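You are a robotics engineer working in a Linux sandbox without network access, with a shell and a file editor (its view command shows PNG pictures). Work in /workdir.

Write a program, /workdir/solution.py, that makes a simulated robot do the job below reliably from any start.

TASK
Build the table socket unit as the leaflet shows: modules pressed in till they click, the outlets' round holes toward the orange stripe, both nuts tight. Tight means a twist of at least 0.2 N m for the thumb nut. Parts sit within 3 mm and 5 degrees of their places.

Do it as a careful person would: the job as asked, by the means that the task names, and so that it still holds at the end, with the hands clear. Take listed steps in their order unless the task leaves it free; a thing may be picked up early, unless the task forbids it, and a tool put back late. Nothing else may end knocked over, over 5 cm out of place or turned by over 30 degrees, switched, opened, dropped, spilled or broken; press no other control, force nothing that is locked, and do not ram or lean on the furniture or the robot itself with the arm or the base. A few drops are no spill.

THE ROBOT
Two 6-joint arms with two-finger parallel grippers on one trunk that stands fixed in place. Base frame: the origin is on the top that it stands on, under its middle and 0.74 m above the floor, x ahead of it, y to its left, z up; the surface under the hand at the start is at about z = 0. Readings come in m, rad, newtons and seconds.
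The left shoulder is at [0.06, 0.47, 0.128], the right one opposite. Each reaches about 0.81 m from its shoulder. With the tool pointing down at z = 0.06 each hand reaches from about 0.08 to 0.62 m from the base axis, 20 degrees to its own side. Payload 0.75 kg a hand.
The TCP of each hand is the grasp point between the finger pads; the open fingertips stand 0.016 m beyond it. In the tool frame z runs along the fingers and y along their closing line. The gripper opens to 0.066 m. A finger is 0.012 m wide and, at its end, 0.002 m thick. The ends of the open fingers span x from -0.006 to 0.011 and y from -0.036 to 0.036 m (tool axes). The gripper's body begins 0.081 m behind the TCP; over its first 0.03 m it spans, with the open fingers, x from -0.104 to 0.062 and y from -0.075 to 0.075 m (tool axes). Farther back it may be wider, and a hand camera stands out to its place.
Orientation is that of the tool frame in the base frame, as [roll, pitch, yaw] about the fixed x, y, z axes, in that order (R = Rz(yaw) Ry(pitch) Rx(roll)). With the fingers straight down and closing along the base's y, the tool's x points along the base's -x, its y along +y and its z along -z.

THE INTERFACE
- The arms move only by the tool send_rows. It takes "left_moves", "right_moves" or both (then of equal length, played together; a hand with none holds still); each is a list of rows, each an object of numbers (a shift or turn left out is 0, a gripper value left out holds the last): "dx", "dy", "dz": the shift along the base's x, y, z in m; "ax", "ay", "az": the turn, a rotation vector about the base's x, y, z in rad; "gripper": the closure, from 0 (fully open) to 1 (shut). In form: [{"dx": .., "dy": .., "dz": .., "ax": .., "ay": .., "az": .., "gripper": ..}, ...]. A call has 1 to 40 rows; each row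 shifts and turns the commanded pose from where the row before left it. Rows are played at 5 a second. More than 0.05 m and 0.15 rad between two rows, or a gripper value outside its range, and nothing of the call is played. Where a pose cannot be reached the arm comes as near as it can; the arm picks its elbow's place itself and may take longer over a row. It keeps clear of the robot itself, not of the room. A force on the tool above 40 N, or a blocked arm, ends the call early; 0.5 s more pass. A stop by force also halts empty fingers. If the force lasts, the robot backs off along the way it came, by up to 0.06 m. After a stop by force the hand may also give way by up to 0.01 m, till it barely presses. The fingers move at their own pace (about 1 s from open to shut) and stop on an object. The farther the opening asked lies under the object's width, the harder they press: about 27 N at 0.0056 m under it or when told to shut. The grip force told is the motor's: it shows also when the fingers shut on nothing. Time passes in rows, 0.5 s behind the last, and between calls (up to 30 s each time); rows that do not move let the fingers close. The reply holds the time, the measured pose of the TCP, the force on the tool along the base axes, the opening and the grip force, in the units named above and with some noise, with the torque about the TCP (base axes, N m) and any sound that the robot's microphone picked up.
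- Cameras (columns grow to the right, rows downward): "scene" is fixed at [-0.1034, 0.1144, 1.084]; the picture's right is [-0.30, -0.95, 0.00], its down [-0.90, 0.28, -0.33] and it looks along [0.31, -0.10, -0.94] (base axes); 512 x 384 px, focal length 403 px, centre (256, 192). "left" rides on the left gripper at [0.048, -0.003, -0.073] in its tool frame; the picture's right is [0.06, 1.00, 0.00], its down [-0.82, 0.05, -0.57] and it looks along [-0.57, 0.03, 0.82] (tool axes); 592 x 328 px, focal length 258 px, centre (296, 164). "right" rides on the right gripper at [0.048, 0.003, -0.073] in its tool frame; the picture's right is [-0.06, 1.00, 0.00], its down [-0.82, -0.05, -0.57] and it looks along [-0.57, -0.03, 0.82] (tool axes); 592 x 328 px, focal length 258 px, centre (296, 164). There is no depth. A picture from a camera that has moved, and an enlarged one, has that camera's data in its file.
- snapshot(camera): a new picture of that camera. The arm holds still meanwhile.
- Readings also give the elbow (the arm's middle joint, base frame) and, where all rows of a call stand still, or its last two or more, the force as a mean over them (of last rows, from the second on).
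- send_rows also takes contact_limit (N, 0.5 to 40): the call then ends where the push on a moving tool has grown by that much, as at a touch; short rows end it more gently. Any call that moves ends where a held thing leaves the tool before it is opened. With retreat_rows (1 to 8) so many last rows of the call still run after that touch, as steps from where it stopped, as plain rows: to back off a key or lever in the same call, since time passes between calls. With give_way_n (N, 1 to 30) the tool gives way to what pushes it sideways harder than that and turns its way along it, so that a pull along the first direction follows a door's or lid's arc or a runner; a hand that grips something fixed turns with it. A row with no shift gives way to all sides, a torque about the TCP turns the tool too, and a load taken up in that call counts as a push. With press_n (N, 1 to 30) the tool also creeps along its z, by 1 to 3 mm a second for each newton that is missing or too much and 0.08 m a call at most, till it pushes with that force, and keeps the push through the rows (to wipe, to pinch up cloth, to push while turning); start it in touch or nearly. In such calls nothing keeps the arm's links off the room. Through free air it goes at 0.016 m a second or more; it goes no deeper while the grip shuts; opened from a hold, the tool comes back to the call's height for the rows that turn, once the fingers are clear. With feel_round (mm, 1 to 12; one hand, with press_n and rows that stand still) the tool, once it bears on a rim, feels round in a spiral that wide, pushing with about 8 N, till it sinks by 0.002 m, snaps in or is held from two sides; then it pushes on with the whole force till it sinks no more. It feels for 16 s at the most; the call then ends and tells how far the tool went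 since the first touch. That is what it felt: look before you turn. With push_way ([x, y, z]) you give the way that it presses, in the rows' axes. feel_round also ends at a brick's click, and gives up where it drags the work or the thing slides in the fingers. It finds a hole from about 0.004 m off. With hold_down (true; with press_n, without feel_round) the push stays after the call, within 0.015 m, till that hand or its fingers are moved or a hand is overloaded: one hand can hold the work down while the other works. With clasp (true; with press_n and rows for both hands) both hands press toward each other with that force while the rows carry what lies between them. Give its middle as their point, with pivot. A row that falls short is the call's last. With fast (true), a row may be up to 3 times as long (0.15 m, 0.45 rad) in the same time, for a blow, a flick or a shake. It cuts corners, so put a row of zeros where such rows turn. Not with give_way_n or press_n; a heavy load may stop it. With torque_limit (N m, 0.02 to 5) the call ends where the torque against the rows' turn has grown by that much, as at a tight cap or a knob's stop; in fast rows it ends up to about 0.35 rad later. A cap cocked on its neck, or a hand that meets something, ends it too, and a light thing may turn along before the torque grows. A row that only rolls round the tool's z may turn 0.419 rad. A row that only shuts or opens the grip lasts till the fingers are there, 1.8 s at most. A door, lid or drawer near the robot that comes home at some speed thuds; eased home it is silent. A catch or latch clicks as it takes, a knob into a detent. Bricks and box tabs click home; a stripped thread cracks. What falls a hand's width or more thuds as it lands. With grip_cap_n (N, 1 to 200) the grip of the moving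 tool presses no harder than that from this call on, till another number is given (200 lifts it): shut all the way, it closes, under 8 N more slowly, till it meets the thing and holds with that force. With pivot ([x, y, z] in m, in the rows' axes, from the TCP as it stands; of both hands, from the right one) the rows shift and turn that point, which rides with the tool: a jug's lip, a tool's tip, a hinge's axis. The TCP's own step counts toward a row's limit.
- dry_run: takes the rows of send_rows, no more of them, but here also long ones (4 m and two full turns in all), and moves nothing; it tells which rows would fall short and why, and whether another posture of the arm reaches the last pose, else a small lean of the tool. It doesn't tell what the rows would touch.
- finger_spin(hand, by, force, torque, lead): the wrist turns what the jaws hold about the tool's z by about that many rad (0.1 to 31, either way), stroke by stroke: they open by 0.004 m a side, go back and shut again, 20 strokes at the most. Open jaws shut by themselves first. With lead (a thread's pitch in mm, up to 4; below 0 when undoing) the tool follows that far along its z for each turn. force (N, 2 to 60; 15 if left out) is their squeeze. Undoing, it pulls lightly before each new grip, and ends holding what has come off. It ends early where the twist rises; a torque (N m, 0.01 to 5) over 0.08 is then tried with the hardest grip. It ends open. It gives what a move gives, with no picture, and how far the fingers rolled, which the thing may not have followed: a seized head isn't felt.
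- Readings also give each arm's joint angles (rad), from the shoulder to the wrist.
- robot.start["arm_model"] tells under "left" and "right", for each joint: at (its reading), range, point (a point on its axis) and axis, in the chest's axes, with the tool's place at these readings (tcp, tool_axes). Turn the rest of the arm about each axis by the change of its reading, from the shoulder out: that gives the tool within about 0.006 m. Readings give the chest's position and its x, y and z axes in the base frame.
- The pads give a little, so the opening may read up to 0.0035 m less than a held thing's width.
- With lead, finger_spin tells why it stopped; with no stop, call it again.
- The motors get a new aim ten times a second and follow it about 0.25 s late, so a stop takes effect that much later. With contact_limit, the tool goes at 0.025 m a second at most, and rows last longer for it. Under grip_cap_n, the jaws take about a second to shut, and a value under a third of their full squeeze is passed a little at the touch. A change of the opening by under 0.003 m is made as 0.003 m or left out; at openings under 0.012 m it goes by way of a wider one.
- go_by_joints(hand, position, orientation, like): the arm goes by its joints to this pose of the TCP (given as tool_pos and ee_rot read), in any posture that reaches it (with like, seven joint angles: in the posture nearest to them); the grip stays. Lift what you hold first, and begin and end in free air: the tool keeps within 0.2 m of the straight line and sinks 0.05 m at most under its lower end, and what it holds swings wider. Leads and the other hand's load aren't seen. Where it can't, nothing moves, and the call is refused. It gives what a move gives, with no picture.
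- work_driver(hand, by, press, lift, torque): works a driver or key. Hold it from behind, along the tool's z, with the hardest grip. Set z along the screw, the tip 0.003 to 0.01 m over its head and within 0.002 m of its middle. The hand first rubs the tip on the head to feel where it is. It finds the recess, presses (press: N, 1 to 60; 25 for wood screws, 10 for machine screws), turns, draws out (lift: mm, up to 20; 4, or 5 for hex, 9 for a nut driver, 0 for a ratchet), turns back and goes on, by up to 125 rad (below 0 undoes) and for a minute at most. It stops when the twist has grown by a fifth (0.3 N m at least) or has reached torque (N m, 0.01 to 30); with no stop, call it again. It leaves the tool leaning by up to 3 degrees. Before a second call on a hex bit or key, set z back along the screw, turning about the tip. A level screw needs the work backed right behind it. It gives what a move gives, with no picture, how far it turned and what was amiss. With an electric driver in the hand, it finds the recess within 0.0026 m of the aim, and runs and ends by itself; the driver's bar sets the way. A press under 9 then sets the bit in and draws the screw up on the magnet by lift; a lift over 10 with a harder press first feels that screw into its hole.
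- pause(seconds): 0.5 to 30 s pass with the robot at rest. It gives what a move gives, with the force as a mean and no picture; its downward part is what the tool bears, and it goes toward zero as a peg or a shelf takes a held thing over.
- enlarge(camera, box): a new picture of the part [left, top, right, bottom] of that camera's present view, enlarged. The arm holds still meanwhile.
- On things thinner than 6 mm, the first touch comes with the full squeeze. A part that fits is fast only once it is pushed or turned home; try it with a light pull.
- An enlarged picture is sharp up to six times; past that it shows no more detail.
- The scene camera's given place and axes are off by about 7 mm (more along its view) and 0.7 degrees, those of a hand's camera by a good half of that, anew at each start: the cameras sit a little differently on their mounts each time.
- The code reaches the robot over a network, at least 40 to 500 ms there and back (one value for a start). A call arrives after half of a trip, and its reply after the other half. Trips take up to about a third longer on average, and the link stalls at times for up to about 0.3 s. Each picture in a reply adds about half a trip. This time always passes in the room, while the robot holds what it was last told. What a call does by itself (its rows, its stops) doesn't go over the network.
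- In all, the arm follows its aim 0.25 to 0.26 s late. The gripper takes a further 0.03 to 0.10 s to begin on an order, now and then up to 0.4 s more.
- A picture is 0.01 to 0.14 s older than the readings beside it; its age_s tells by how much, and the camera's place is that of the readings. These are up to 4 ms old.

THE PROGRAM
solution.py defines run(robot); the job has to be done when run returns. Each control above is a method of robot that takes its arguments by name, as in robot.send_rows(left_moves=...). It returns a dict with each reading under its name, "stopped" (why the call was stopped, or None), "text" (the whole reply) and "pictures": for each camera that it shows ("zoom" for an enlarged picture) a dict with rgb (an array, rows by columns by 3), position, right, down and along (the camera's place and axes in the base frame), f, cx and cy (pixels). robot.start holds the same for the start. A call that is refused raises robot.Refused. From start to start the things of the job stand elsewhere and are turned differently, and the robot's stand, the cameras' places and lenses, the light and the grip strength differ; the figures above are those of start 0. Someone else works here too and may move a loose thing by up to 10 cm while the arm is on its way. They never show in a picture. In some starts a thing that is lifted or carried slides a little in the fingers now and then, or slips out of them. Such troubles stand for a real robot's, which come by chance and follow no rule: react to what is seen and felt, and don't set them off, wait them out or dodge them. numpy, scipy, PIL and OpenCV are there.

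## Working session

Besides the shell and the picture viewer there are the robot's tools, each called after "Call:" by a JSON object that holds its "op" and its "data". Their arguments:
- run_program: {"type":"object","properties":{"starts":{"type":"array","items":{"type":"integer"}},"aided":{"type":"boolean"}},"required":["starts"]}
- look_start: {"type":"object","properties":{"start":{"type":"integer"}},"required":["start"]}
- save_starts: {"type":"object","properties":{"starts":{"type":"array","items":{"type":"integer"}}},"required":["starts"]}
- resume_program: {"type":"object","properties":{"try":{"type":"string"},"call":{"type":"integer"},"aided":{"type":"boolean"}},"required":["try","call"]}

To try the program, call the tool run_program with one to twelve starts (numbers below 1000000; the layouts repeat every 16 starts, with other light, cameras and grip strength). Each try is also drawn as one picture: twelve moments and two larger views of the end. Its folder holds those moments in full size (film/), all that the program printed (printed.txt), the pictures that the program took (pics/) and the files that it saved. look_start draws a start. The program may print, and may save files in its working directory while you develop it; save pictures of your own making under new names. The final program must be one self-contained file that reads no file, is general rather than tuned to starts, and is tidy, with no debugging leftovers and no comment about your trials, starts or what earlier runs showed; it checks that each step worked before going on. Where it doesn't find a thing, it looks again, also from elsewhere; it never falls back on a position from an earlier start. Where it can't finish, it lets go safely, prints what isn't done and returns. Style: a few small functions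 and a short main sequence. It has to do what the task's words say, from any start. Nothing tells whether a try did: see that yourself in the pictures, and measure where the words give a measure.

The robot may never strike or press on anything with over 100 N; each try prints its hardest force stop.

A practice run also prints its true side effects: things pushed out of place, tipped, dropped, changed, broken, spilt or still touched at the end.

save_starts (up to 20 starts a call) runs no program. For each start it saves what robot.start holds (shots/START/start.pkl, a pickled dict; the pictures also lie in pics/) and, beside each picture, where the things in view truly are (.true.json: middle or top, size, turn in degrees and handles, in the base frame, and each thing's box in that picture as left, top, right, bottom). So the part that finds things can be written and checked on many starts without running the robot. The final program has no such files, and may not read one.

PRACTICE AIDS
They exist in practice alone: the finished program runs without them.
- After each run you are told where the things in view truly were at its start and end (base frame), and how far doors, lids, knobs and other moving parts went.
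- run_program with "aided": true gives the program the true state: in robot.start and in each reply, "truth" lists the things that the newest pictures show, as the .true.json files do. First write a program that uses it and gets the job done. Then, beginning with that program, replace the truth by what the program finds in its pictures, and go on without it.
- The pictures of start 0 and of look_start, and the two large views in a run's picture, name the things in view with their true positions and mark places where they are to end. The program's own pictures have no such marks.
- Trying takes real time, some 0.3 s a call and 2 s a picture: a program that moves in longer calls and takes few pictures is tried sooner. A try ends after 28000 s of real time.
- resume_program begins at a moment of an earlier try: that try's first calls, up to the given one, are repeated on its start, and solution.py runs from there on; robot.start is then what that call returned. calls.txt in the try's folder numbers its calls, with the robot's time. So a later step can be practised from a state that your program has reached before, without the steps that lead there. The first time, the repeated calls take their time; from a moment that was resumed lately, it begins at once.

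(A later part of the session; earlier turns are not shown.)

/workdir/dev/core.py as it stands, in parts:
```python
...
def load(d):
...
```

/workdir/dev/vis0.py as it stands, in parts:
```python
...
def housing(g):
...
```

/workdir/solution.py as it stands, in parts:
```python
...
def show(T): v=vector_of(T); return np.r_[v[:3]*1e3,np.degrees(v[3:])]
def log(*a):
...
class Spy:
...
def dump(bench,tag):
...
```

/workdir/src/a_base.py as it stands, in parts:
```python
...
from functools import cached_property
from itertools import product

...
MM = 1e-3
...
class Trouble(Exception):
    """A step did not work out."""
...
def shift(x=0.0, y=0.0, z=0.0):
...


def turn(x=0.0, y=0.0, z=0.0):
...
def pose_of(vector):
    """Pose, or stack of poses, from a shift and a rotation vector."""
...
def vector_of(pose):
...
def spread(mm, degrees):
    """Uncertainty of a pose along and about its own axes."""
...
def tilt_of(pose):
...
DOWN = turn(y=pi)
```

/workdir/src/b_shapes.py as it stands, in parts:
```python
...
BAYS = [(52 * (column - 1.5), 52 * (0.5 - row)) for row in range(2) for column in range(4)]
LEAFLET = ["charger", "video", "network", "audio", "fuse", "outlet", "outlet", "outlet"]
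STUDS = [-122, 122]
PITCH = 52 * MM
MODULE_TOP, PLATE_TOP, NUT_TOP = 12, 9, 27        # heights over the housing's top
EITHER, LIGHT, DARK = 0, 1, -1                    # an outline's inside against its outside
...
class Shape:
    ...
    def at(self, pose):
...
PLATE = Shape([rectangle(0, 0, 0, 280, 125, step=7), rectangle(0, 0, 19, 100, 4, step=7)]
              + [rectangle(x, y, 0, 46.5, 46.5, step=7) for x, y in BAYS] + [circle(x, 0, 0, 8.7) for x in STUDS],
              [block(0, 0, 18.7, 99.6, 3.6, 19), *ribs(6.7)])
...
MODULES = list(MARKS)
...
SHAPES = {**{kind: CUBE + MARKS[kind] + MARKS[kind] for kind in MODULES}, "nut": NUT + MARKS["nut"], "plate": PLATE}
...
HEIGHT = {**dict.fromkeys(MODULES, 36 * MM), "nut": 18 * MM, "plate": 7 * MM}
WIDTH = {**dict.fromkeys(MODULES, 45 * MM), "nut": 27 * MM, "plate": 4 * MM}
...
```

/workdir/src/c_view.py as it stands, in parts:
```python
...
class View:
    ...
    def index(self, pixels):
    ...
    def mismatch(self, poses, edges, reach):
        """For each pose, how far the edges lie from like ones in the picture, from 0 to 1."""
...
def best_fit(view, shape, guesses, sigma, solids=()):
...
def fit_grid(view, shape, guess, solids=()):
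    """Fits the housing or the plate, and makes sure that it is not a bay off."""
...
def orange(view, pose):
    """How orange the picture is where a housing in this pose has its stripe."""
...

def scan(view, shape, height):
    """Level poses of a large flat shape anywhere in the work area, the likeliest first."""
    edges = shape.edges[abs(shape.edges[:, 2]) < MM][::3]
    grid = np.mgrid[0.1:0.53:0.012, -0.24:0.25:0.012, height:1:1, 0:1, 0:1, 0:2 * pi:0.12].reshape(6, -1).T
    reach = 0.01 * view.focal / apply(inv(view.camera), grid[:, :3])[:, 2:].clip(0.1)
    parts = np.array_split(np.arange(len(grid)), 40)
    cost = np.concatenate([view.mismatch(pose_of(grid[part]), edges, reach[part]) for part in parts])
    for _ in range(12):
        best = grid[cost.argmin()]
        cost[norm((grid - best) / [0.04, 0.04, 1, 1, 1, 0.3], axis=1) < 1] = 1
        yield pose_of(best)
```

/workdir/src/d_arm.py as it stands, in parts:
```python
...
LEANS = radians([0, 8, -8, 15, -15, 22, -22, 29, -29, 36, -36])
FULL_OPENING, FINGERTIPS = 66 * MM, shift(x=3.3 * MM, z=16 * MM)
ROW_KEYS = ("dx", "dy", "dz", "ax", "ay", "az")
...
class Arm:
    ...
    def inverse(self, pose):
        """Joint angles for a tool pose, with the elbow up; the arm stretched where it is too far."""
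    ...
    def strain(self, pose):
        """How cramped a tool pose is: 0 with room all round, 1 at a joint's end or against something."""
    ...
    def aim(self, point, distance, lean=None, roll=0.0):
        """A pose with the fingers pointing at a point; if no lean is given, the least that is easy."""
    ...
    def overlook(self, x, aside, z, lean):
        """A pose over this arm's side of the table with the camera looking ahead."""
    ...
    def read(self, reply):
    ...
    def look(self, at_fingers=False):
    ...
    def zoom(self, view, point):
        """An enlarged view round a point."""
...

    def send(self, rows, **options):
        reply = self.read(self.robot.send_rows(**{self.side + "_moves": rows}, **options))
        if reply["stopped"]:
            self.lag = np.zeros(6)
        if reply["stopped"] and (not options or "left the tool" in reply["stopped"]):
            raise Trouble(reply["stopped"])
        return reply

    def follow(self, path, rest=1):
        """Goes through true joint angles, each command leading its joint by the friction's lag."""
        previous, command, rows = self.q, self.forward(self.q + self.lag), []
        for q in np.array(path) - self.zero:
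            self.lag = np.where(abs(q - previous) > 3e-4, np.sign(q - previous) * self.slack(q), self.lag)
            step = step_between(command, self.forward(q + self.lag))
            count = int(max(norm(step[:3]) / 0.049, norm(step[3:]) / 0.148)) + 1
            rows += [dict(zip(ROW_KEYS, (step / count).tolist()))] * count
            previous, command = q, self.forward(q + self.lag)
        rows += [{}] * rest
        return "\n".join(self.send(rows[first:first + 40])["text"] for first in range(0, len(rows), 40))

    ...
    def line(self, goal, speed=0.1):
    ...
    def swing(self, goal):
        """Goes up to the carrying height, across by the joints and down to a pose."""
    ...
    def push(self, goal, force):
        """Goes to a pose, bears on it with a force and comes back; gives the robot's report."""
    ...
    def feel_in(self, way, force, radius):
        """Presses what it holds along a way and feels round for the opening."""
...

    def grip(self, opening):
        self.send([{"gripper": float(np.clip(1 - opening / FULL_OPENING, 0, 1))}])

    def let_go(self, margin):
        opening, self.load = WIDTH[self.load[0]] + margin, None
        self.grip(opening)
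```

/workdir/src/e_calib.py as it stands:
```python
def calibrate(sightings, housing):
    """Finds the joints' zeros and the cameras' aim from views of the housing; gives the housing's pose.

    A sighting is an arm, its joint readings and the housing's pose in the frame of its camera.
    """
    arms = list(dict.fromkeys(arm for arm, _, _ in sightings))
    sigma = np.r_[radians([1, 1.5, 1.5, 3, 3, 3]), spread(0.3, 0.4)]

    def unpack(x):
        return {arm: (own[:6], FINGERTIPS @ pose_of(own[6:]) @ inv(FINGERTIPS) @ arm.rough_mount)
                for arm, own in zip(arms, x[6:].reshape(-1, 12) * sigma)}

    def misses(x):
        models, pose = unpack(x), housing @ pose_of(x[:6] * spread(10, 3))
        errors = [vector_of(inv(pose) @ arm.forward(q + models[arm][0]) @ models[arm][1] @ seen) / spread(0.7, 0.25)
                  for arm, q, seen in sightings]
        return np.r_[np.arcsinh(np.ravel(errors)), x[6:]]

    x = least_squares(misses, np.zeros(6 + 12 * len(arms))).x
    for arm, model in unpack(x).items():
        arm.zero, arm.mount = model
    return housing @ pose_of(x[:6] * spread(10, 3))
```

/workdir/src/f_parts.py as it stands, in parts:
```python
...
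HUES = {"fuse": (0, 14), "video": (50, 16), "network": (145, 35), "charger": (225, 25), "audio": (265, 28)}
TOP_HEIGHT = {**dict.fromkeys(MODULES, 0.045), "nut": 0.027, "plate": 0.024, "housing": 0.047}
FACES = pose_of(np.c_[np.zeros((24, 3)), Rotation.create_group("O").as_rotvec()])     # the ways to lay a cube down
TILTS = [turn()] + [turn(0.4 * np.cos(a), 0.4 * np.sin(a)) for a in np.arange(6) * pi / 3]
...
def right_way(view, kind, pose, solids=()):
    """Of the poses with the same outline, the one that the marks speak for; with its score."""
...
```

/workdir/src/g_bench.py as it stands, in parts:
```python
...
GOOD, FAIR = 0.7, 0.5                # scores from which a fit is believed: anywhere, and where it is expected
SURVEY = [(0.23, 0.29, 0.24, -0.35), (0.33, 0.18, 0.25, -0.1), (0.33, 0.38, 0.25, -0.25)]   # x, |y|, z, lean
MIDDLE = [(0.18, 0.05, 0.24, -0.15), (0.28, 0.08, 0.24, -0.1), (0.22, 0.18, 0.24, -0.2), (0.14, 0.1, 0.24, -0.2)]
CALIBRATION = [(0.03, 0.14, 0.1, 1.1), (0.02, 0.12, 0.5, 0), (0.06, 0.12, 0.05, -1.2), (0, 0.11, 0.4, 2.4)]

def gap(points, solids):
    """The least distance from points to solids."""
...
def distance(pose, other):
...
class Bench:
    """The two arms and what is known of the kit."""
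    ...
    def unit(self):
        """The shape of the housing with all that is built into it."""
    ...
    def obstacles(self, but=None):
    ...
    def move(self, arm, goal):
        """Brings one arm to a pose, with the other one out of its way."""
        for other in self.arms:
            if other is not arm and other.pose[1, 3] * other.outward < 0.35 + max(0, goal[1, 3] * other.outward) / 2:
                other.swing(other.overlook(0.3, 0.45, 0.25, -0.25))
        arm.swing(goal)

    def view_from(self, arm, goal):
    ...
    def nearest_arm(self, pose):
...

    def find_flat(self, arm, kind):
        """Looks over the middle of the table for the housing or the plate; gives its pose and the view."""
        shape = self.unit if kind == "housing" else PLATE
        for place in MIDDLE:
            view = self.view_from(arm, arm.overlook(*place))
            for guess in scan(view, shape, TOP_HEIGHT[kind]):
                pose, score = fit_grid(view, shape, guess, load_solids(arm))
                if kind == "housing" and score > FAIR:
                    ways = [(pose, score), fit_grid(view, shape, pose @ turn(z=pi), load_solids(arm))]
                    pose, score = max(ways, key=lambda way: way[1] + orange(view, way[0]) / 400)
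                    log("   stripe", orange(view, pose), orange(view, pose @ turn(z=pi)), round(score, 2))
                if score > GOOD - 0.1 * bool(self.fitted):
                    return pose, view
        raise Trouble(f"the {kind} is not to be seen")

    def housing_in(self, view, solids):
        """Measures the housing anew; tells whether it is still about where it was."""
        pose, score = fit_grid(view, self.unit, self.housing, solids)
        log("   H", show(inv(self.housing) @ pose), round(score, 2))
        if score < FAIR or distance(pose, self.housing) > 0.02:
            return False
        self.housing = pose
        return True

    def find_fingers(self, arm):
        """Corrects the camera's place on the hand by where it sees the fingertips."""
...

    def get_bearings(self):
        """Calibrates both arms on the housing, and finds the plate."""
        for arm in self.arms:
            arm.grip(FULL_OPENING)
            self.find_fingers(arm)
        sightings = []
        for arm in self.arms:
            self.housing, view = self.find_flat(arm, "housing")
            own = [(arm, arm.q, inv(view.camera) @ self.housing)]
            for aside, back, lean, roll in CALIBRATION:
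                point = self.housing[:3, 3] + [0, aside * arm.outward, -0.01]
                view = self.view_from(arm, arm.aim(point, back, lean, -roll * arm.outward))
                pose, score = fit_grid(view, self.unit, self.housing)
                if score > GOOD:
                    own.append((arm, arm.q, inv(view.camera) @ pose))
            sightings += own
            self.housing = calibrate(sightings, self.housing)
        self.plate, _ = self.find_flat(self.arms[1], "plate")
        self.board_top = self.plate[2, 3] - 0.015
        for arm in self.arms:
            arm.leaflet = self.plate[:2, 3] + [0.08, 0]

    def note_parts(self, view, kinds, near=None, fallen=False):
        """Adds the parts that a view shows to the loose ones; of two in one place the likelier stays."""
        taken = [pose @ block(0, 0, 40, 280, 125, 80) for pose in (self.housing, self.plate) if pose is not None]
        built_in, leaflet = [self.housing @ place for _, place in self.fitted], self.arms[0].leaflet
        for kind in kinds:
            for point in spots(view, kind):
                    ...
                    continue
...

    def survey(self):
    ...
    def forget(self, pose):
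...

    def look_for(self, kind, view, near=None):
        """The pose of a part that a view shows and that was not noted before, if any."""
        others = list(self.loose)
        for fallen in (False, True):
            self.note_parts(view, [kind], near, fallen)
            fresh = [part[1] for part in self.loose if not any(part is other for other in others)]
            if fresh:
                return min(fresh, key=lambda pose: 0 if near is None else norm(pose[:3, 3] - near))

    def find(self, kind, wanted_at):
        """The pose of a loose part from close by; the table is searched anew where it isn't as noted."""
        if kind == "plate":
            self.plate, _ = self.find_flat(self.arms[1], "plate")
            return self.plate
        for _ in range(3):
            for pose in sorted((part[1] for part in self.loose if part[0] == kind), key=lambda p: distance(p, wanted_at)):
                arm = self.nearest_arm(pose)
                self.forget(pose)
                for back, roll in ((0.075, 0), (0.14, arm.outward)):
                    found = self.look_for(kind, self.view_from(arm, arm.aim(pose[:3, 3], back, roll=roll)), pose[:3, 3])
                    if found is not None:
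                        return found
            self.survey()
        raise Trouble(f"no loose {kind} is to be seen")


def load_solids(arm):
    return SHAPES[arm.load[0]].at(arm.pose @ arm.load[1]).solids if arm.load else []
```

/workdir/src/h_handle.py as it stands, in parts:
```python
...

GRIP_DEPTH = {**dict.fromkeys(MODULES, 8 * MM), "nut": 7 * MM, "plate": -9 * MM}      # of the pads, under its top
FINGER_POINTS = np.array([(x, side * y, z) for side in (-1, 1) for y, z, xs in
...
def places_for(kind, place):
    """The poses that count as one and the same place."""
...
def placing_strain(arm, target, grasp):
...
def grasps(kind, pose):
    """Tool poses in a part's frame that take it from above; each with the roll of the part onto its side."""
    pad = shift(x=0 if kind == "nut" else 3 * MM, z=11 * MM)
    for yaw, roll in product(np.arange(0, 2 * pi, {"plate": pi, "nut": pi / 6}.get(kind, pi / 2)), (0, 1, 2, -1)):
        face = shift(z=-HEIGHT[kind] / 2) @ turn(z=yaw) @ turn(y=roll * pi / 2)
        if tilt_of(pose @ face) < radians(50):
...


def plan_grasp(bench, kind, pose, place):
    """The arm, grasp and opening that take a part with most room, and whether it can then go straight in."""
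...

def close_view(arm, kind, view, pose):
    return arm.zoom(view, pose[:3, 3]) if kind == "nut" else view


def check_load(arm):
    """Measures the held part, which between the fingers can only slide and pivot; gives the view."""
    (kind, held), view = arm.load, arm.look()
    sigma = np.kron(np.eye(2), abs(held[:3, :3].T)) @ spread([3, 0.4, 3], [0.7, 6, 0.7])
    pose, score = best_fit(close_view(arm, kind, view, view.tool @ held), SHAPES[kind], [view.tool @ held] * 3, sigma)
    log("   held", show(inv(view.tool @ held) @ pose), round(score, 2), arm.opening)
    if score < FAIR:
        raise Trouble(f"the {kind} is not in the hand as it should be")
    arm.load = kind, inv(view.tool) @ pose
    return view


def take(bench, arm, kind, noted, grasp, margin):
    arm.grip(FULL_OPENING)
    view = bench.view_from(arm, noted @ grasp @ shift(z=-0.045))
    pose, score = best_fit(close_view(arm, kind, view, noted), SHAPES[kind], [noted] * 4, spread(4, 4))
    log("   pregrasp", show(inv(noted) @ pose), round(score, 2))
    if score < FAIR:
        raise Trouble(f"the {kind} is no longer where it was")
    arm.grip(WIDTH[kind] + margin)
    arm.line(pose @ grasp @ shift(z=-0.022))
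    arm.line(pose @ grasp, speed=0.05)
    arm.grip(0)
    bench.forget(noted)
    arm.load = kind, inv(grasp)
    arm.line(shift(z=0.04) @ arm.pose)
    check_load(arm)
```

```bash
cd /workdir
grep -h 'gripper_force' runs/019_start*/replies.txt | awk '$2>10{printf "%s %d\n",$1,$2/2}' | sort | uniq -c | awk '{printf "%s:%d(%d) ",substr($2,1,1),$3*2,$1}'; echo
python - <<'EOF'
p='/workdir/src/c_view.py'; s=open(p).read()
s=s.replace('''def scan(view, shape, height):
    """Level poses of a large flat shape anywhere in the work area, the likeliest first."""
''','''def scan(view, shape, height, tilt=0.0):
    """Poses of a large flat shape anywhere in the work area, the likeliest first."""
''').replace('''    cost = np.concatenate([view.mismatch(pose_of(grid[part]), edges, reach[part]) for part in parts])
    for _ in range(12):''','''    cost = np.concatenate([view.mismatch(pose_of(grid[part]) @ turn(x=tilt), edges, reach[part]) for part in parts])
    for _ in range(8):''').replace("        yield pose_of(best)\n","        yield pose_of(best) @ turn(x=tilt)\n")
open(p,'w').write(s)

p='/workdir/src/a_base.py'; s=open(p).read()
s=s.replace("from itertools import product","from itertools import chain, product")
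open(p,'w').write(s)

p='/workdir/src/e_calib.py'; s=open(p).read()
s=s.replace('''from views of the housing; gives the housing's pose.

    A sighting is an arm, its joint readings and the housing's pose in the frame of its camera.
''','''from views of the housing.

    A sighting is an arm, its joint readings and the housing's pose in the frame of its camera.
    Gives the housing's pose and whether the sightings agree on it.
''')
s=s.replace('''    x = least_squares(misses, np.zeros(6 + 12 * len(arms))).x
    for arm, model in unpack(x).items():
        arm.zero, arm.mount = model
    return housing @ pose_of(x[:6] * spread(10, 3))
''','''    result = least_squares(misses, np.zeros(6 + 12 * len(arms)))
    for arm, model in unpack(result.x).items():
        arm.zero, arm.mount = model
    log("calibrated", len(sightings), abs(result.fun).max())
    return housing @ pose_of(result.x[:6] * spread(10, 3)), abs(result.fun).max() < 3
''')
open(p,'w').write(s)

p='/workdir/src/f_parts.py'; s=open(p).read()
s=s.replace(''', "nut": 0.027, "plate": 0.024, "housing": 0.047}''',''', "nut": 0.027}''')
open(p,'w').write(s)

p='/workdir/src/d_arm.py'; s=open(p).read()
a=s.index('    def send(self'); b=s.index('    def follow')
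s=s[:a]+'''    def send(self, rows, **options):
        reply = self.read(self.robot.send_rows(**{self.side + "_moves": rows}, **options))
        if reply["stopped"]:
            self.lag = np.zeros(6)
            if not options or "left the tool" in reply["stopped"]:
                raise Trouble(reply["stopped"])
        return reply

'''+s[b:]
s=s.replace('''    def grip(self, opening):''','''    def spin(self, angle, torque):
        """Screws down what lies between the fingers, and ends with them open."""
        self.load, self.lag = None, np.zeros(6)
        self.read(self.robot.finger_spin(hand=self.side, by=float(angle), lead=THREAD_PITCH, torque=torque))

    def twist(self, torque):
        """Grips and turns a little, up to a torque; gives the most that the wrist felt."""
        axis, felt = self.pose[:3, 2], []
        self.grip(0)
        while len(felt) < 8 and max(felt, default=0) < torque:
            reply = self.send([dict(zip(ROW_KEYS[3:], (0.02 * axis).tolist())), {}, {}])
            felt.append(-axis @ reply[self.side + "_wrist_torque"])
        log("   twist", np.array(felt))
        return max(felt)

    def grip(self, opening):''')
s=s.replace('''    def let_go(self, margin):
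        opening, self.load = WIDTH[self.load[0]] + margin, None
        self.grip(opening)
''','''    def let_go(self, margin):
        self.load = None
        self.grip(self.opening + margin)
''')
open(p,'w').write(s)
p='/workdir/src/b_shapes.py'; s=open(p).read()
s=s.replace("PITCH = 52 * MM\n","PITCH, THREAD_PITCH = 52 * MM, 1.25\n")
open(p,'w').write(s)

p='/workdir/src/g_bench.py'; s=open(p).read()
a=s.index('    def find_flat'); b=s.index('    def housing_in')
s=s[:a]+'''    def find_housing(self, arm):
        """Looks over the middle of the table for the housing; gives the view that shows it."""
        for place in MIDDLE:
            view = self.view_from(arm, arm.overlook(*place))
            for guess in scan(view, self.unit, 0.047):
                pose, score = fit_grid(view, self.unit, guess, load_solids(arm))
                if score > FAIR:
                    ways = [(pose, score), fit_grid(view, self.unit, pose @ turn(z=pi), load_solids(arm))]
                    pose, score = max(ways, key=lambda way: way[1] + orange(view, way[0]) / 400)
                    log("   stripe", orange(view, pose), orange(view, pose @ turn(z=pi)), round(score, 2))
                if score > GOOD - 0.1 * bool(self.fitted):
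                    self.housing = pose
                    return view
        raise Trouble("the housing is not to be seen")

    def find_plate(self):
        """Looks for the plate: flat on the board, on the housing, or leaning on it."""
        solids = self.unit.at(self.housing).solids
        for place, arm in zip(MIDDLE * 2, [self.arms[1]] * 4 + [self.arms[0]] * 4):
            view = self.view_from(arm, arm.overlook(*place))
            lies = (scan(view, PLATE, *lie) for lie in ((0.024, 0), (0.064, 0), (0.045, 0.35)))
            for guess in chain([] if self.plate is None else [self.plate], *lies):
                pose, score = fit_grid(view, PLATE, guess, solids)
                if score > GOOD:
                    log("   plate", show(pose), round(score, 2))
                    self.plate = pose
                    return pose
        raise Trouble("the plate is not to be seen")

'''+s[b:]
a=s.index('    def get_bearings'); b=s.index('    def note_parts')
s=s[:a]+'''    def sight_housing(self, arm):
        """Views of the housing from several postures of an arm, for its calibration."""
        view = self.find_housing(arm)
        sightings = [(arm, arm.q, inv(view.camera) @ self.housing)]
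        for aside, back, lean, roll in CALIBRATION:
            point = self.housing[:3, 3] + [0, aside * arm.outward, -0.01]
            view = self.view_from(arm, arm.aim(point, back, lean, -roll * arm.outward))
            pose, score = fit_grid(view, self.unit, self.housing)
            if score > GOOD:
                sightings.append((arm, arm.q, inv(view.camera) @ pose))
        return sightings

    def get_bearings(self):
        """Calibrates both arms on the housing, and finds the plate."""
        for arm in self.arms:
            arm.grip(FULL_OPENING)
            self.find_fingers(arm)
        for _ in range(3):
            left, right = map(self.sight_housing, self.arms)
            self.housing, agree = calibrate(left + right, self.housing)
            if agree and min(len(left), len(right)) >= 4:
                break
        self.board_top = self.find_plate()[2, 3] - 0.015
        for arm in self.arms:
            arm.leaflet = self.plate[:2, 3] + [0.08, 0]

'''+s[b:]
a=s.index('    def look_for'); b=s.index('def load_solids')
s=s[:a]+'''    def look_for(self, kind, view, near=None):
        """The pose of a part that a view shows and that was not noted before, if any."""
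        others = list(self.loose)
        for fallen in (False, True):
            self.note_parts(view, [kind], near, fallen)
            fresh = [part[1] for part in self.loose if not any(part is other for other in others)]
            if fresh:
                return min(fresh, key=lambda pose: 0 if near is None else norm(pose[:3, 3] - near))

    def find(self, kind, wanted_at):
        """The pose of a loose part from close by; the table is searched anew where it isn't as noted."""
        for _ in range(3):
            for pose in sorted((part[1] for part in self.loose if part[0] == kind), key=lambda p: distance(p, wanted_at)):
                arm, point = self.nearest_arm(pose), pose[:3, 3]
                self.forget(pose)
                for back, roll in ((0.075, 0), (0.15, arm.outward), (0.15, -arm.outward)):
                    found = self.look_for(kind, self.view_from(arm, arm.aim(point, back, roll=roll)), point)
                    if found is not None:
                        return found
            self.survey()
            for arm, place in product(self.arms, SURVEY + MIDDLE[:2]):
                if all(part[0] != kind for part in self.loose):
                    self.look_for(kind, self.view_from(arm, arm.overlook(*place)))
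        raise Trouble(f"no loose {kind} is to be seen")


'''+s[b:]
open(p,'w').write(s)

p='/workdir/src/h_handle.py'; s=open(p).read()
a=s.index('def close_view')
s=s[:a]+'''def check_load(arm):
    """Measures the held part, which between the fingers can only slide and pivot; gives the view."""
    (kind, held), view = arm.load, arm.look()
    sigma = np.kron(np.eye(2), abs(held[:3, :3].T)) @ spread([3, 0.4, 3], [0.7, 6, 0.7])
    sigma[5] += radians(10) * (kind == "nut")
    pose, score = best_fit(view, SHAPES[kind], [view.tool @ shift(z=z) @ held for z in (0, 0, 0.004, 0.008)], sigma)
    log("   held", show(inv(view.tool @ held) @ pose), round(score, 2), arm.opening)
    if score < FAIR - 0.1 * (kind == "plate") or arm.opening < WIDTH[kind] / 2:
        raise Trouble(f"the {kind} is not in the hand as it should be")
    arm.load = kind, inv(view.tool) @ pose
    return view


def look_closer(bench, kind, noted):
    """Looks at a nut, or at the end of a part on its side, to tell how it lies."""
    arm, middle, axis = bench.nearest_arm(noted), (noted @ shift(z=-HEIGHT[kind] / 2))[:3, 3], noted[:3, 2]
    if abs(axis[2]) < 0.7:
        ends = [shift(*middle) @ turn(z=np.arctan2(axis[1], axis[0]) + a) @ turn(y=pi - 0.35) @ shift(z=-0.07)
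                for a in (0, pi)]
        bench.move(arm, min(ends, key=arm.strain))
    view = arm.look()
    if kind == "nut":
        view = arm.zoom(view, middle)
    guesses = [shift(*middle) @ tilt @ shift(*-middle) @ noted for tilt in TILTS]
    pose, score = right_way(view, kind, best_fit(view, SHAPES[kind], guesses, spread(3, 7))[0])
    log("   closer", show(noted), show(pose), round(score, 2))
    bench.forget(noted)
    bench.loose.append((kind, pose, score))
    return pose


def take(bench, arm, kind, noted, grasp, margin):
    """Looks at a part from just over it, takes it and checks how it sits in the hand."""
    view = bench.view_from(arm, noted @ grasp @ shift(z=-0.045))
    pose, score = best_fit(view, SHAPES[kind], [noted] * 4, spread(4, 3), bench.unit.at(bench.housing).solids)
    log("   pregrasp", show(inv(noted) @ pose), round(score, 2))
    if score < FAIR:
        raise Trouble(f"the {kind} is no longer where it was")
    arm.grip(WIDTH[kind] + margin)
    arm.line(pose @ grasp @ shift(z=-0.022))
    arm.line(pose @ grasp, speed=0.05)
    bench.forget(noted)
    arm.load = kind, inv(grasp)
    arm.grip(0)
    arm.line(shift(z=0.04) @ arm.pose)
    check_load(arm)


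def resting_pose(bench, arm, near):
    """The tool's pose for leaving its load on a free spot of the board, as upright as can be."""
    (kind, held), solids, options = arm.load, bench.obstacles(), []
    for x, y in product(np.arange(0.25, 0.44, 0.045), np.arange(-0.33, 0.34, 0.03)):
        room = gap(np.array([[x, y, 0.02]]), solids)
        options.append((40 * max(0, 0.075 - room) + norm([x, y] - near[:2]) + arm.strain(arm.aim([x, y, 0.04], 0)), x, y))
    spots, options = sorted(options)[:4], []
    for (cost, x, y), yaw, lean in product(spots, np.arange(0, 2 * pi, pi / 6), LEANS):
        middle = turn(z=yaw) @ turn(y=pi + lean) @ held @ shift(z=-HEIGHT[kind] / 2)
        tilt = tilt_of(middle)
        z = bench.board_top + (HEIGHT[kind] * abs(np.cos(tilt)) + WIDTH[kind] * np.sin(tilt)) / 2
        tool = shift(*([x, y, z] - middle[:3, 3])) @ turn(z=yaw) @ turn(y=pi + lean)
        quarters = round(tilt / (pi / 2))
        cost += 3 * quarters + 4 * (tilt - quarters * pi / 2) ** 2 + arm.strain(tool) + arm.strain(shift(z=0.04) @ tool)
        options.append((cost, tool))
    log("   rest", round(min(options, key=lambda option: option[0])[0], 2))
    return min(options, key=lambda option: option[0])[1]


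def set_down(bench, arm, near):
    """Leaves the load on the board; the plate goes back to where it was taken from."""
    kind, held = arm.load
    tool = bench.plate @ inv(held) if kind == "plate" else resting_pose(bench, arm, near)
    log("   set down", show(tool), show(tool @ held))
    bench.move(arm, shift(z=0.04) @ tool)
    arm.line(shift(z=0.012) @ tool)
    arm.line(tool, speed=0.03)
    arm.let_go(0.015)
    bench.loose += [] if kind == "plate" else [(kind, tool @ held, 0)]
    arm.line(shift(z=0.04) @ tool)
    arm.grip(FULL_OPENING)


def clear_hands(bench):
    """Empties, lifts and opens the hands. Where a load has gone, it is noted as lying under the hand."""
    for arm in bench.arms:
        if arm.load:
            arm.grip(0)
            (kind, held), point = arm.load, arm.pose[:3, 3]
            if arm.opening > WIDTH[kind] / 2:
                set_down(bench, arm, point)
            elif kind != "plate":
                bench.loose.append((kind, shift(*point[:2], 0.05), 0))
        if arm.opening < FULL_OPENING - 0.003 or arm.pose[2, 3] < 0.1:
            arm.let_go(0.004)
            arm.line(shift(z=max(0, 0.115 - arm.pose[2, 3])) @ arm.pose)
            arm.grip(FULL_OPENING)
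'''
open(p,'w').write(s)
EOF
cat > src/i_job.py <<'EOF'

# ---------------------------------------------------------------- building the unit

# In mm over a part's place: where it is measured on its way down, the rest of that way, and where it counts as in.
DESCENT = {**dict.fromkeys(MODULES, ((60, 38), (29, 20), 14)),
           "plate": ((48, 32, 24), (19, 12, 4, -1), 4), "nut": ((48, 23), (15, 11, 7), 12)}
STEPS = ([(kind, shift(x * MM, y * MM, MODULE_TOP * MM)) for kind, (x, y) in zip(LEAFLET, BAYS)]
         + [("plate", shift(z=PLATE_TOP * MM))] + [("nut", shift(x * MM, 0, NUT_TOP * MM)) for x in STUDS])
TIGHT = 0.25                                              # N m, with a margin over what is asked for


def is_in(kind, offset):
    """Whether a part with this offset from its place is in its bay or on its studs."""
    return (norm(offset[:2, 3]) < 3 * MM and offset[2, 3] < DESCENT[kind][2] * MM
            and norm(vector_of(offset)[3:5 if kind == "nut" else 6]) < (0.04 if kind == "plate" else 0.13))


def load_offset(bench, arm, place):
    """Measures the load and the housing in one picture; None if the housing is not where it was."""
    view = check_load(arm)
    if bench.housing_in(view, load_solids(arm)):
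        log("   at", show(inv(bench.housing @ place) @ view.tool @ arm.load[1]))
        return inv(bench.housing @ place) @ view.tool @ arm.load[1]


def lower(bench, arm, place):
    """Brings the load down into its place; tells whether it went in."""
    def over(height):
        return bench.housing @ place @ shift(z=height * MM) @ inv(arm.load[1])

    kind = arm.load[0]
    looks, rest, _ = DESCENT[kind]
    bench.move(arm, over(looks[0]))
    for height in (*looks[1:], rest[0]):
        if load_offset(bench, arm, place) is None:
            bench.find_housing(arm)
            return False
        if arm.strain(over(0)) > 1.5 or kind == "nut" and tilt_of(DOWN @ arm.load[1]) > 0.1:
            raise Trouble(f"the {kind} has to be taken anew")
        arm.line(over(height), speed=0.03)
    for height in rest[1:]:
        arm.line(over(height), speed=0.03)
    if kind != "plate":
        arm.feel_in(-bench.housing[:3, 2], *((6, 3) if kind == "nut" else (9, 4)))
    offset = load_offset(bench, arm, place)
    return offset is not None and is_in(kind, offset)


def bring_in(bench, kind, place):
    """Gets a part into its place, by way of the board if it has to be turned or regrasped there.

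    Gives the arm that is over it and the place as the part has taken it.
    """
    for _ in range(6):
        target = bench.housing @ place
        pose = bench.find_plate() if kind == "plate" else bench.find(kind, target)
        for same in places_for(kind, place):
            if is_in(kind, inv(bench.housing @ same) @ pose):
                arm = bench.nearest_arm(pose)
                bench.move(arm, arm.aim(pose[:3, 3], 0.05))
                return arm, same
        if kind == "nut" or abs(pose[2, 2]) < 0.7:
            pose = look_closer(bench, kind, pose)
        arm, grasp, margin, direct = plan_grasp(bench, kind, pose, place)
        log(arm.side, show(inv(DOWN) @ grasp), margin, direct, show(pose))
        take(bench, arm, kind, pose, grasp, margin)
        for _ in range(3 * direct):
            same = min(places_for(kind, place), key=lambda p: placing_strain(arm, bench.housing @ p, inv(arm.load[1])))
            if lower(bench, arm, same):
                return arm, same
        set_down(bench, arm, target[:3, 3])
    raise Trouble(f"the {kind} does not go in")


def withdraw(bench, arm, margin):
    """Lets go and lifts the hand off the unit."""
    arm.let_go(margin)
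    arm.line(shift(*bench.housing[:3, 2] * 0.032) @ arm.pose, speed=0.05)
    arm.grip(FULL_OPENING)


def seat_offset(bench, arm, kind, place):
    """Measures a part against its place, in which it has to be."""
    view = arm.look()
    if not bench.housing_in(view, SHAPES[kind].at(bench.housing @ place).solids):
        bench.find_housing(arm)
        raise Trouble("the housing was not where it had been")
    target, sigma = bench.housing @ place, spread([1, 1, 3], [1.5, 1.5, 10 if kind == "nut" else 1.5])
    pose, score = best_fit(view, SHAPES[kind], [target @ shift(z=z) for z in (0, 0, 0.004, 0.008)], sigma,
                           bench.unit.at(bench.housing).solids)
    log("   seat", show(inv(target) @ pose), round(score, 2))
    if score < FAIR or not is_in(kind, inv(target) @ pose):
        raise Trouble(f"the {kind} does not sit in its place")
    return inv(target) @ pose


def press_home(bench, arm, kind, place):
    """Presses a module with the shut fingertips till it clicks."""
    if arm.load:
        withdraw(bench, arm, 0.0045)
    seat_offset(bench, arm, kind, place)
    for force in (21, 26, 31):
        top = bench.housing @ place
        goal = shift(*(top - arm.pose @ FINGERTIPS)[:3, 3]) @ arm.pose
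        arm.grip(0)
        arm.line(shift(*top[:3, 2] * 0.016) @ goal, speed=0.05)
        clicked = "snap" in arm.push(goal, -force * top[:3, 2])
        arm.line(shift(*top[:3, 2] * 0.03) @ goal)
        arm.grip(FULL_OPENING)
        low = seat_offset(bench, arm, kind, place)[2, 3] < 3 * MM
        if clicked and low:
            return
    if not low:
        raise Trouble(f"the {kind} did not click")


def lay_flat(bench, arm, kind, place):
    if arm.load:
        withdraw(bench, arm, 0.012)
    seat_offset(bench, arm, kind, place)
    bench.plate = None


def tighten(bench, arm, kind, place):
    """Spins a nut down its stud till it is on the plate and bears the twist."""
    height = 8 * MM if arm.load else seat_offset(bench, arm, kind, place)[2, 3]
    for _ in range(7):
        if not arm.load:
            grasp = DOWN @ shift(z=GRIP_DEPTH[kind]) @ inv(NUT_PAD)
            tools = [bench.housing @ same @ shift(z=max(0, height)) @ grasp for same in places_for(kind, place)]
            tool = min(tools, key=lambda pose: abs(arm.inverse(pose)[5] - arm.q[5]))
            arm.grip(WIDTH[kind] + 0.008)
            arm.line(tool @ shift(z=-0.02))
            arm.line(tool, speed=0.04)
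        arm.spin(np.clip(2 * pi * height / (THREAD_PITCH * MM), 0, 22) + 9, TIGHT + 0.03)
        twist = arm.twist(TIGHT) if height < 6 * MM else 0
        withdraw(bench, arm, 0.008)
        height = seat_offset(bench, arm, kind, place)[2, 3]
        if twist > TIGHT - 0.02 and height < 2.5 * MM:
            return
    raise Trouble("the nut does not come tight")


def install(bench, kind, place):
    """Builds in one part. After a mishap it clears the hands, looks afresh and goes on."""
    fasten = {"plate": lay_flat, "nut": tighten}.get(kind, press_home)
    for attempt in range(8):
        bench.doubt, same = 0.1 * attempt, None
        log("=====", kind, attempt)
        try:
            clear_hands(bench)
            arm, same = bring_in(bench, kind, place)
            fasten(bench, arm, kind, same)
        except Trouble as trouble:
            print(f"{kind}: {trouble}")
            log("TROUBLE", trouble)
            if same is not None and kind != "plate":
                bench.loose.append((kind, bench.housing @ same, 0))
            continue
        bench.fitted.append((kind, same))
        bench.loose = [part for part in bench.loose if distance(part[1], bench.housing @ same) > 0.02]
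        return
    raise Trouble(f"the {kind} could not be built in")
EOF
cat > src/z_main.py <<'EOF'


def stand_clear(bench):
    for _ in range(3):
        try:
            clear_hands(bench)
            for arm in bench.arms:
                arm.swing(arm.overlook(*PARKED))
            return
        except Trouble as trouble:
            print(f"standing clear: {trouble}")


def run(robot):
    robot = Spy(robot)  # dev
    bench = Bench(robot)
    try:
        bench.get_bearings()
        bench.survey()
        for kind, place in STEPS:
            dump(bench, len(bench.fitted))  # dev
            install(bench, kind, place)
        print("The socket unit is built.")
    except Trouble as trouble:
        print(f"Stopped: {trouble}. Not built in: {', '.join(kind for kind, _ in STEPS[len(bench.fitted):])}.")
    stand_clear(bench)
EOF
python - <<'EOF'
p='/workdir/src/g_bench.py'; s=open(p).read()
s=s.replace("other.overlook(0.3, 0.45, 0.25, -0.25)","other.overlook(*PARKED)").replace("CALIBRATION = [","PARKED = (0.3, 0.45, 0.25, -0.25)\nCALIBRATION = [")
open(p,'w').write(s)
p='/workdir/src/h_handle.py'; s=open(p).read()
s=s.replace("    pad = shift(x=0 if kind == \"nut\" else 3 * MM, z=11 * MM)\n","    pad = NUT_PAD if kind == \"nut\" else PAD\n")
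s=s.replace("GRIP_DEPTH = ","PAD, NUT_PAD = shift(x=3 * MM, z=11 * MM), shift(z=11 * MM)     # where the fingers bear; a nut is held on the axis\nGRIP_DEPTH = ",1)
s=s.replace("    spots, options = sorted(options)[:4], []\n    for (cost, x, y), yaw, lean in product(spots,","    free, options = sorted(options)[:4], []\n    for (cost, x, y), yaw, lean in product(free,")
open(p,'w').write(s)
p='/workdir/src/i_job.py'; s=open(p).read()
s=s.replace("grasp = DOWN @ shift(z=GRIP_DEPTH[kind]) @ inv(NUT_PAD)","grasp = shift(z=-GRIP_DEPTH[kind]) @ DOWN @ inv(NUT_PAD)")
open(p,'w').write(s)
EOF
dev/build.sh; python -m pyflakes solution.py 2>&1 | head
```

```text
l:20(6) l:22(16) l:24(28) l:26(17) l:30(20) l:32(38) l:18(10) r:20(6) r:22(8) r:24(37) r:26(16) r:30(23) r:32(44) r:16(2) r:18(12) 
python3.13: No module named pyflakes
```

```bash
cd /workdir && ls && cat dev/build.sh && wc -l src/*.py && cat src/a_base.py src/b_shapes.py
```

```text
__pycache__
dev
pics
runs
shots
solution.py
src
start0
#!/bin/bash
# usage: build.sh [experiment file]
cd /workdir; cat src/[a-y]_*.py ${1:-src/z_main.py} > solution.py; python -m py_compile solution.py
   65 src/a_base.py
  101 src/b_shapes.py
  169 src/c_view.py
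  179 src/d_arm.py
   26 src/e_calib.py
   68 src/f_parts.py
  182 src/g_bench.py
  147 src/h_handle.py
  163 src/i_job.py
   42 src/y_dev.py
   26 src/z_main.py
 1168 total
"""Builds the table socket unit: eight modules, the face plate and two thumb nuts.

Poses are 4 x 4 matrices in the base frame. A part's own frame lies in the middle of its top,
with z up. Every part is measured with the hand cameras right before it is taken or put in.
"""
from functools import cached_property
from itertools import chain, product

import cv2
import numpy as np
from numpy import pi, radians
from numpy.linalg import inv, norm
from scipy.optimize import least_squares
from scipy.spatial.transform import Rotation

MM = 1e-3
RANDOM = np.random.default_rng(0)


class Trouble(Exception):
    """A step did not work out."""


# ---------------------------------------------------------------- poses

def shift(x=0.0, y=0.0, z=0.0):
    return pose_of([x, y, z, 0, 0, 0])


def turn(x=0.0, y=0.0, z=0.0):
    return pose_of([0, 0, 0, x, y, z])


def pose_of(vector):
    """Pose, or stack of poses, from a shift and a rotation vector."""
    rows = np.array(vector, float).reshape(-1, 6)
    poses = np.tile(np.eye(4), (len(rows), 1, 1))
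    poses[:, :3, :3], poses[:, :3, 3] = Rotation.from_rotvec(rows[:, 3:]).as_matrix(), rows[:, :3]
    return poses.reshape(np.shape(vector)[:-1] + (4, 4))


def vector_of(pose):
    return np.r_[pose[:3, 3], Rotation.from_matrix(pose[:3, :3]).as_rotvec()]


def step_between(start, end):
    """Shift and turn, in base axes, that lead from one pose to another."""
    return np.r_[end[:3, 3] - start[:3, 3], vector_of(end @ inv(start))[3:]]


def apply(pose, points):
    return points @ np.swapaxes(pose[..., :3, :3], -1, -2) + pose[..., None, :3, 3]


def spread(mm, degrees):
    """Uncertainty of a pose along and about its own axes."""
    return np.r_[np.ones(3) * mm * MM, np.ones(3) * radians(degrees)]


def tilt_of(pose):
    return np.arccos(np.clip(pose[2, 2], -1, 1))


DOWN = turn(y=pi)


# ---------------------------------------------------------------- the kit, in mm

BAYS = [(52 * (column - 1.5), 52 * (0.5 - row)) for row in range(2) for column in range(4)]
LEAFLET = ["charger", "video", "network", "audio", "fuse", "outlet", "outlet", "outlet"]
STUDS = [-122, 122]
PITCH, THREAD_PITCH = 52 * MM, 1.25
MODULE_TOP, PLATE_TOP, NUT_TOP = 12, 9, 27        # heights over the housing's top
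EITHER, LIGHT, DARK = 0, 1, -1                    # an outline's inside against its outside


def outline(corners, inside=EITHER, step=4, closed=True):
    """Samples along a polygon: point, tangent (lighter side to its left), whether that counts, and a 1."""
    corners, rows = np.array(corners, float), []
    for a, b in list(zip(corners, np.roll(corners, -1, 0)))[:None if closed else -1]:
        count = max(1, round(norm(b - a) / step))
        tangent = (b - a) / norm(b - a) * (inside or 1)
        rows += [[*(a + (b - a) * (k + 0.5) / count) * MM, *tangent, abs(inside), 1] for k in range(count)]
    return np.array(rows)


def silhouette(samples):
    """Marks samples as showing only where nothing of their own thing lies behind them."""
    return np.c_[samples[:, :7], np.full(len(samples), np.inf)]


def rectangle(x, y, z, length, width, inside=EITHER, step=4):
    signs = [(-1, -1), (1, -1), (1, 1), (-1, 1)]
    return outline([(x + i * length / 2, y + j * width / 2, z) for i, j in signs], inside, step)


def circle(x, y, z, diameter, inside=EITHER, count=12, lobes=0.0):
    angles = np.arange(count) * 2 * pi / count
    radii = diameter / 2 / np.cos(pi / count) + lobes * np.cos(12 * angles)
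    return outline([(x + r * np.cos(a), y + r * np.sin(a), z) for r, a in zip(radii, angles)], inside, 99)


def block(x, y, top, length, width, height):
    """A solid that hides what is behind it, as the map of the cube from -1 to 1 onto it."""
    return shift(x * MM, y * MM, (top - height / 2) * MM) @ np.diag([*np.r_[length, width, height] * MM / 2, 1])


def ribs(height):
    """The solids round the eight bays or windows."""
    return ([block(0, y, -0.3, 280, 13.4 if y else 6, height) for y in (-55.7, 0, 55.7)]
            + [block(x, 0, -0.3, 39 if abs(x) > 100 else 6, 125, height) for x in (-120.5, -52, 0, 52, 120.5)])


class Shape:
    """The edges that a thing shows and the solids that it is made of."""

    def __init__(self, edges=(), solids=()):
        self.edges, self.solids = np.vstack([np.zeros((0, 8)), *edges]), list(solids)

    def at(self, pose):
        edges = np.c_[apply(pose, self.edges[:, :3]), self.edges[:, 3:6] @ pose[:3, :3].T, self.edges[:, 6:]]
        return Shape([edges], [pose @ solid for solid in self.solids])

    def __add__(self, other):
        return Shape([self.edges, other.edges], self.solids + other.solids)


MARKS = {
    "charger": Shape(rectangle(0, y, 0, 13.7, 5.65, DARK, 3) for y in (-8, 8)),
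    "video": Shape([rectangle(0, 0, 0, 19.6, 6.1, DARK, 2)]),
    "network": Shape(rectangle(0, y, 0, 12.8, 10.4, DARK, 3) for y in (-9.2, 9.2)),
    "audio": Shape([circle(0, 0, 0, 13.7, LIGHT, 16), circle(0, 0, 0, 6.4, DARK)]),
    "fuse": Shape([circle(0, 0, 0, 20.7, DARK, 24)]),
    "outlet": Shape([rectangle(x, 6.4, 0, 3.9, 11, DARK, 3) for x in (-6.4, 6.4)] + [circle(0, -9.2, 0, 8.6, DARK)]),
}
CUBE = Shape([rectangle(0, 0, -1.1, 45, 45), rectangle(0, 0, -35, 45, 45, step=7)]
             + [outline([(x, y, -2), (x, y, -34)], step=6, closed=False) for x, y in product((-22.1, 22.1), repeat=2)],
             [block(0, 0, -1.2, 44, 44, 33.6)])
HOUSING = Shape([rectangle(0, 0, 0, 280, 125, DARK, 7), rectangle(0, -56, 0, 200, 8, LIGHT, 7)]
                + [rectangle(x, y, 0, 46, 46, DARK, 7) for x, y in BAYS]
                + [rectangle(x + side, y, -25.6, 4, 12, LIGHT) for x, y in BAYS for side in (-9, 9)], ribs(31))
PLATE = Shape([rectangle(0, 0, 0, 280, 125, step=7), rectangle(0, 0, 19, 100, 4, step=7)]
              + [rectangle(x, y, 0, 46.5, 46.5, step=7) for x, y in BAYS] + [circle(x, 0, 0, 8.7) for x in STUDS],
              [block(0, 0, 18.7, 99.6, 3.6, 19), *ribs(6.7)])
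NUT = Shape([silhouette(circle(0, 0, z, 26.4, DARK, 72, lobes=0.42)) for z in (-2.2, -16.5)]
            + [silhouette(outline([(x, y, -3), (x, y, -16)], step=2, closed=False))
               for x, y in 13.6 * np.c_[np.cos(np.arange(12) * pi / 6), np.sin(np.arange(12) * pi / 6)]]
            + [circle(0, 0, 0, 23.6, count=24)],
            [turn(z=a) @ block(0, 0, -2.4, 25, 6.7, 13.9) for a in np.arange(6) * pi / 6])
MODULES = list(MARKS)
MARKS["nut"] = Shape([circle(0, 0, -18, 8, count=16)])
SHAPES = {**{kind: CUBE + MARKS[kind] + MARKS[kind] for kind in MODULES}, "nut": NUT + MARKS["nut"], "plate": PLATE}
SYMMETRY = {"outlet": 1, "charger": 2, "video": 2, "network": 2, "fuse": 4, "audio": 4, "plate": 2, "nut": 12}
HEIGHT = {**dict.fromkeys(MODULES, 36 * MM), "nut": 18 * MM, "plate": 7 * MM}
WIDTH = {**dict.fromkeys(MODULES, 45 * MM), "nut": 27 * MM, "plate": 4 * MM}


def fingertips(opening):
    """The edges of the two fingers that the hand's camera sees, in the tool frame."""
    edges = []
    for side in (-1, 1):
        y = opening / MM / 2
        corners = [(14.9, y + 7.75, -9), (8.4, y + 1.5, 16), (8.4, y, 16), (-1.8, y, 16), (-12.2, y + 2.75, -9)]
        edges.append(outline(np.array(corners) * [1, side, 1], LIGHT * side, 1.5, closed=False))
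    return Shape(edges)
```

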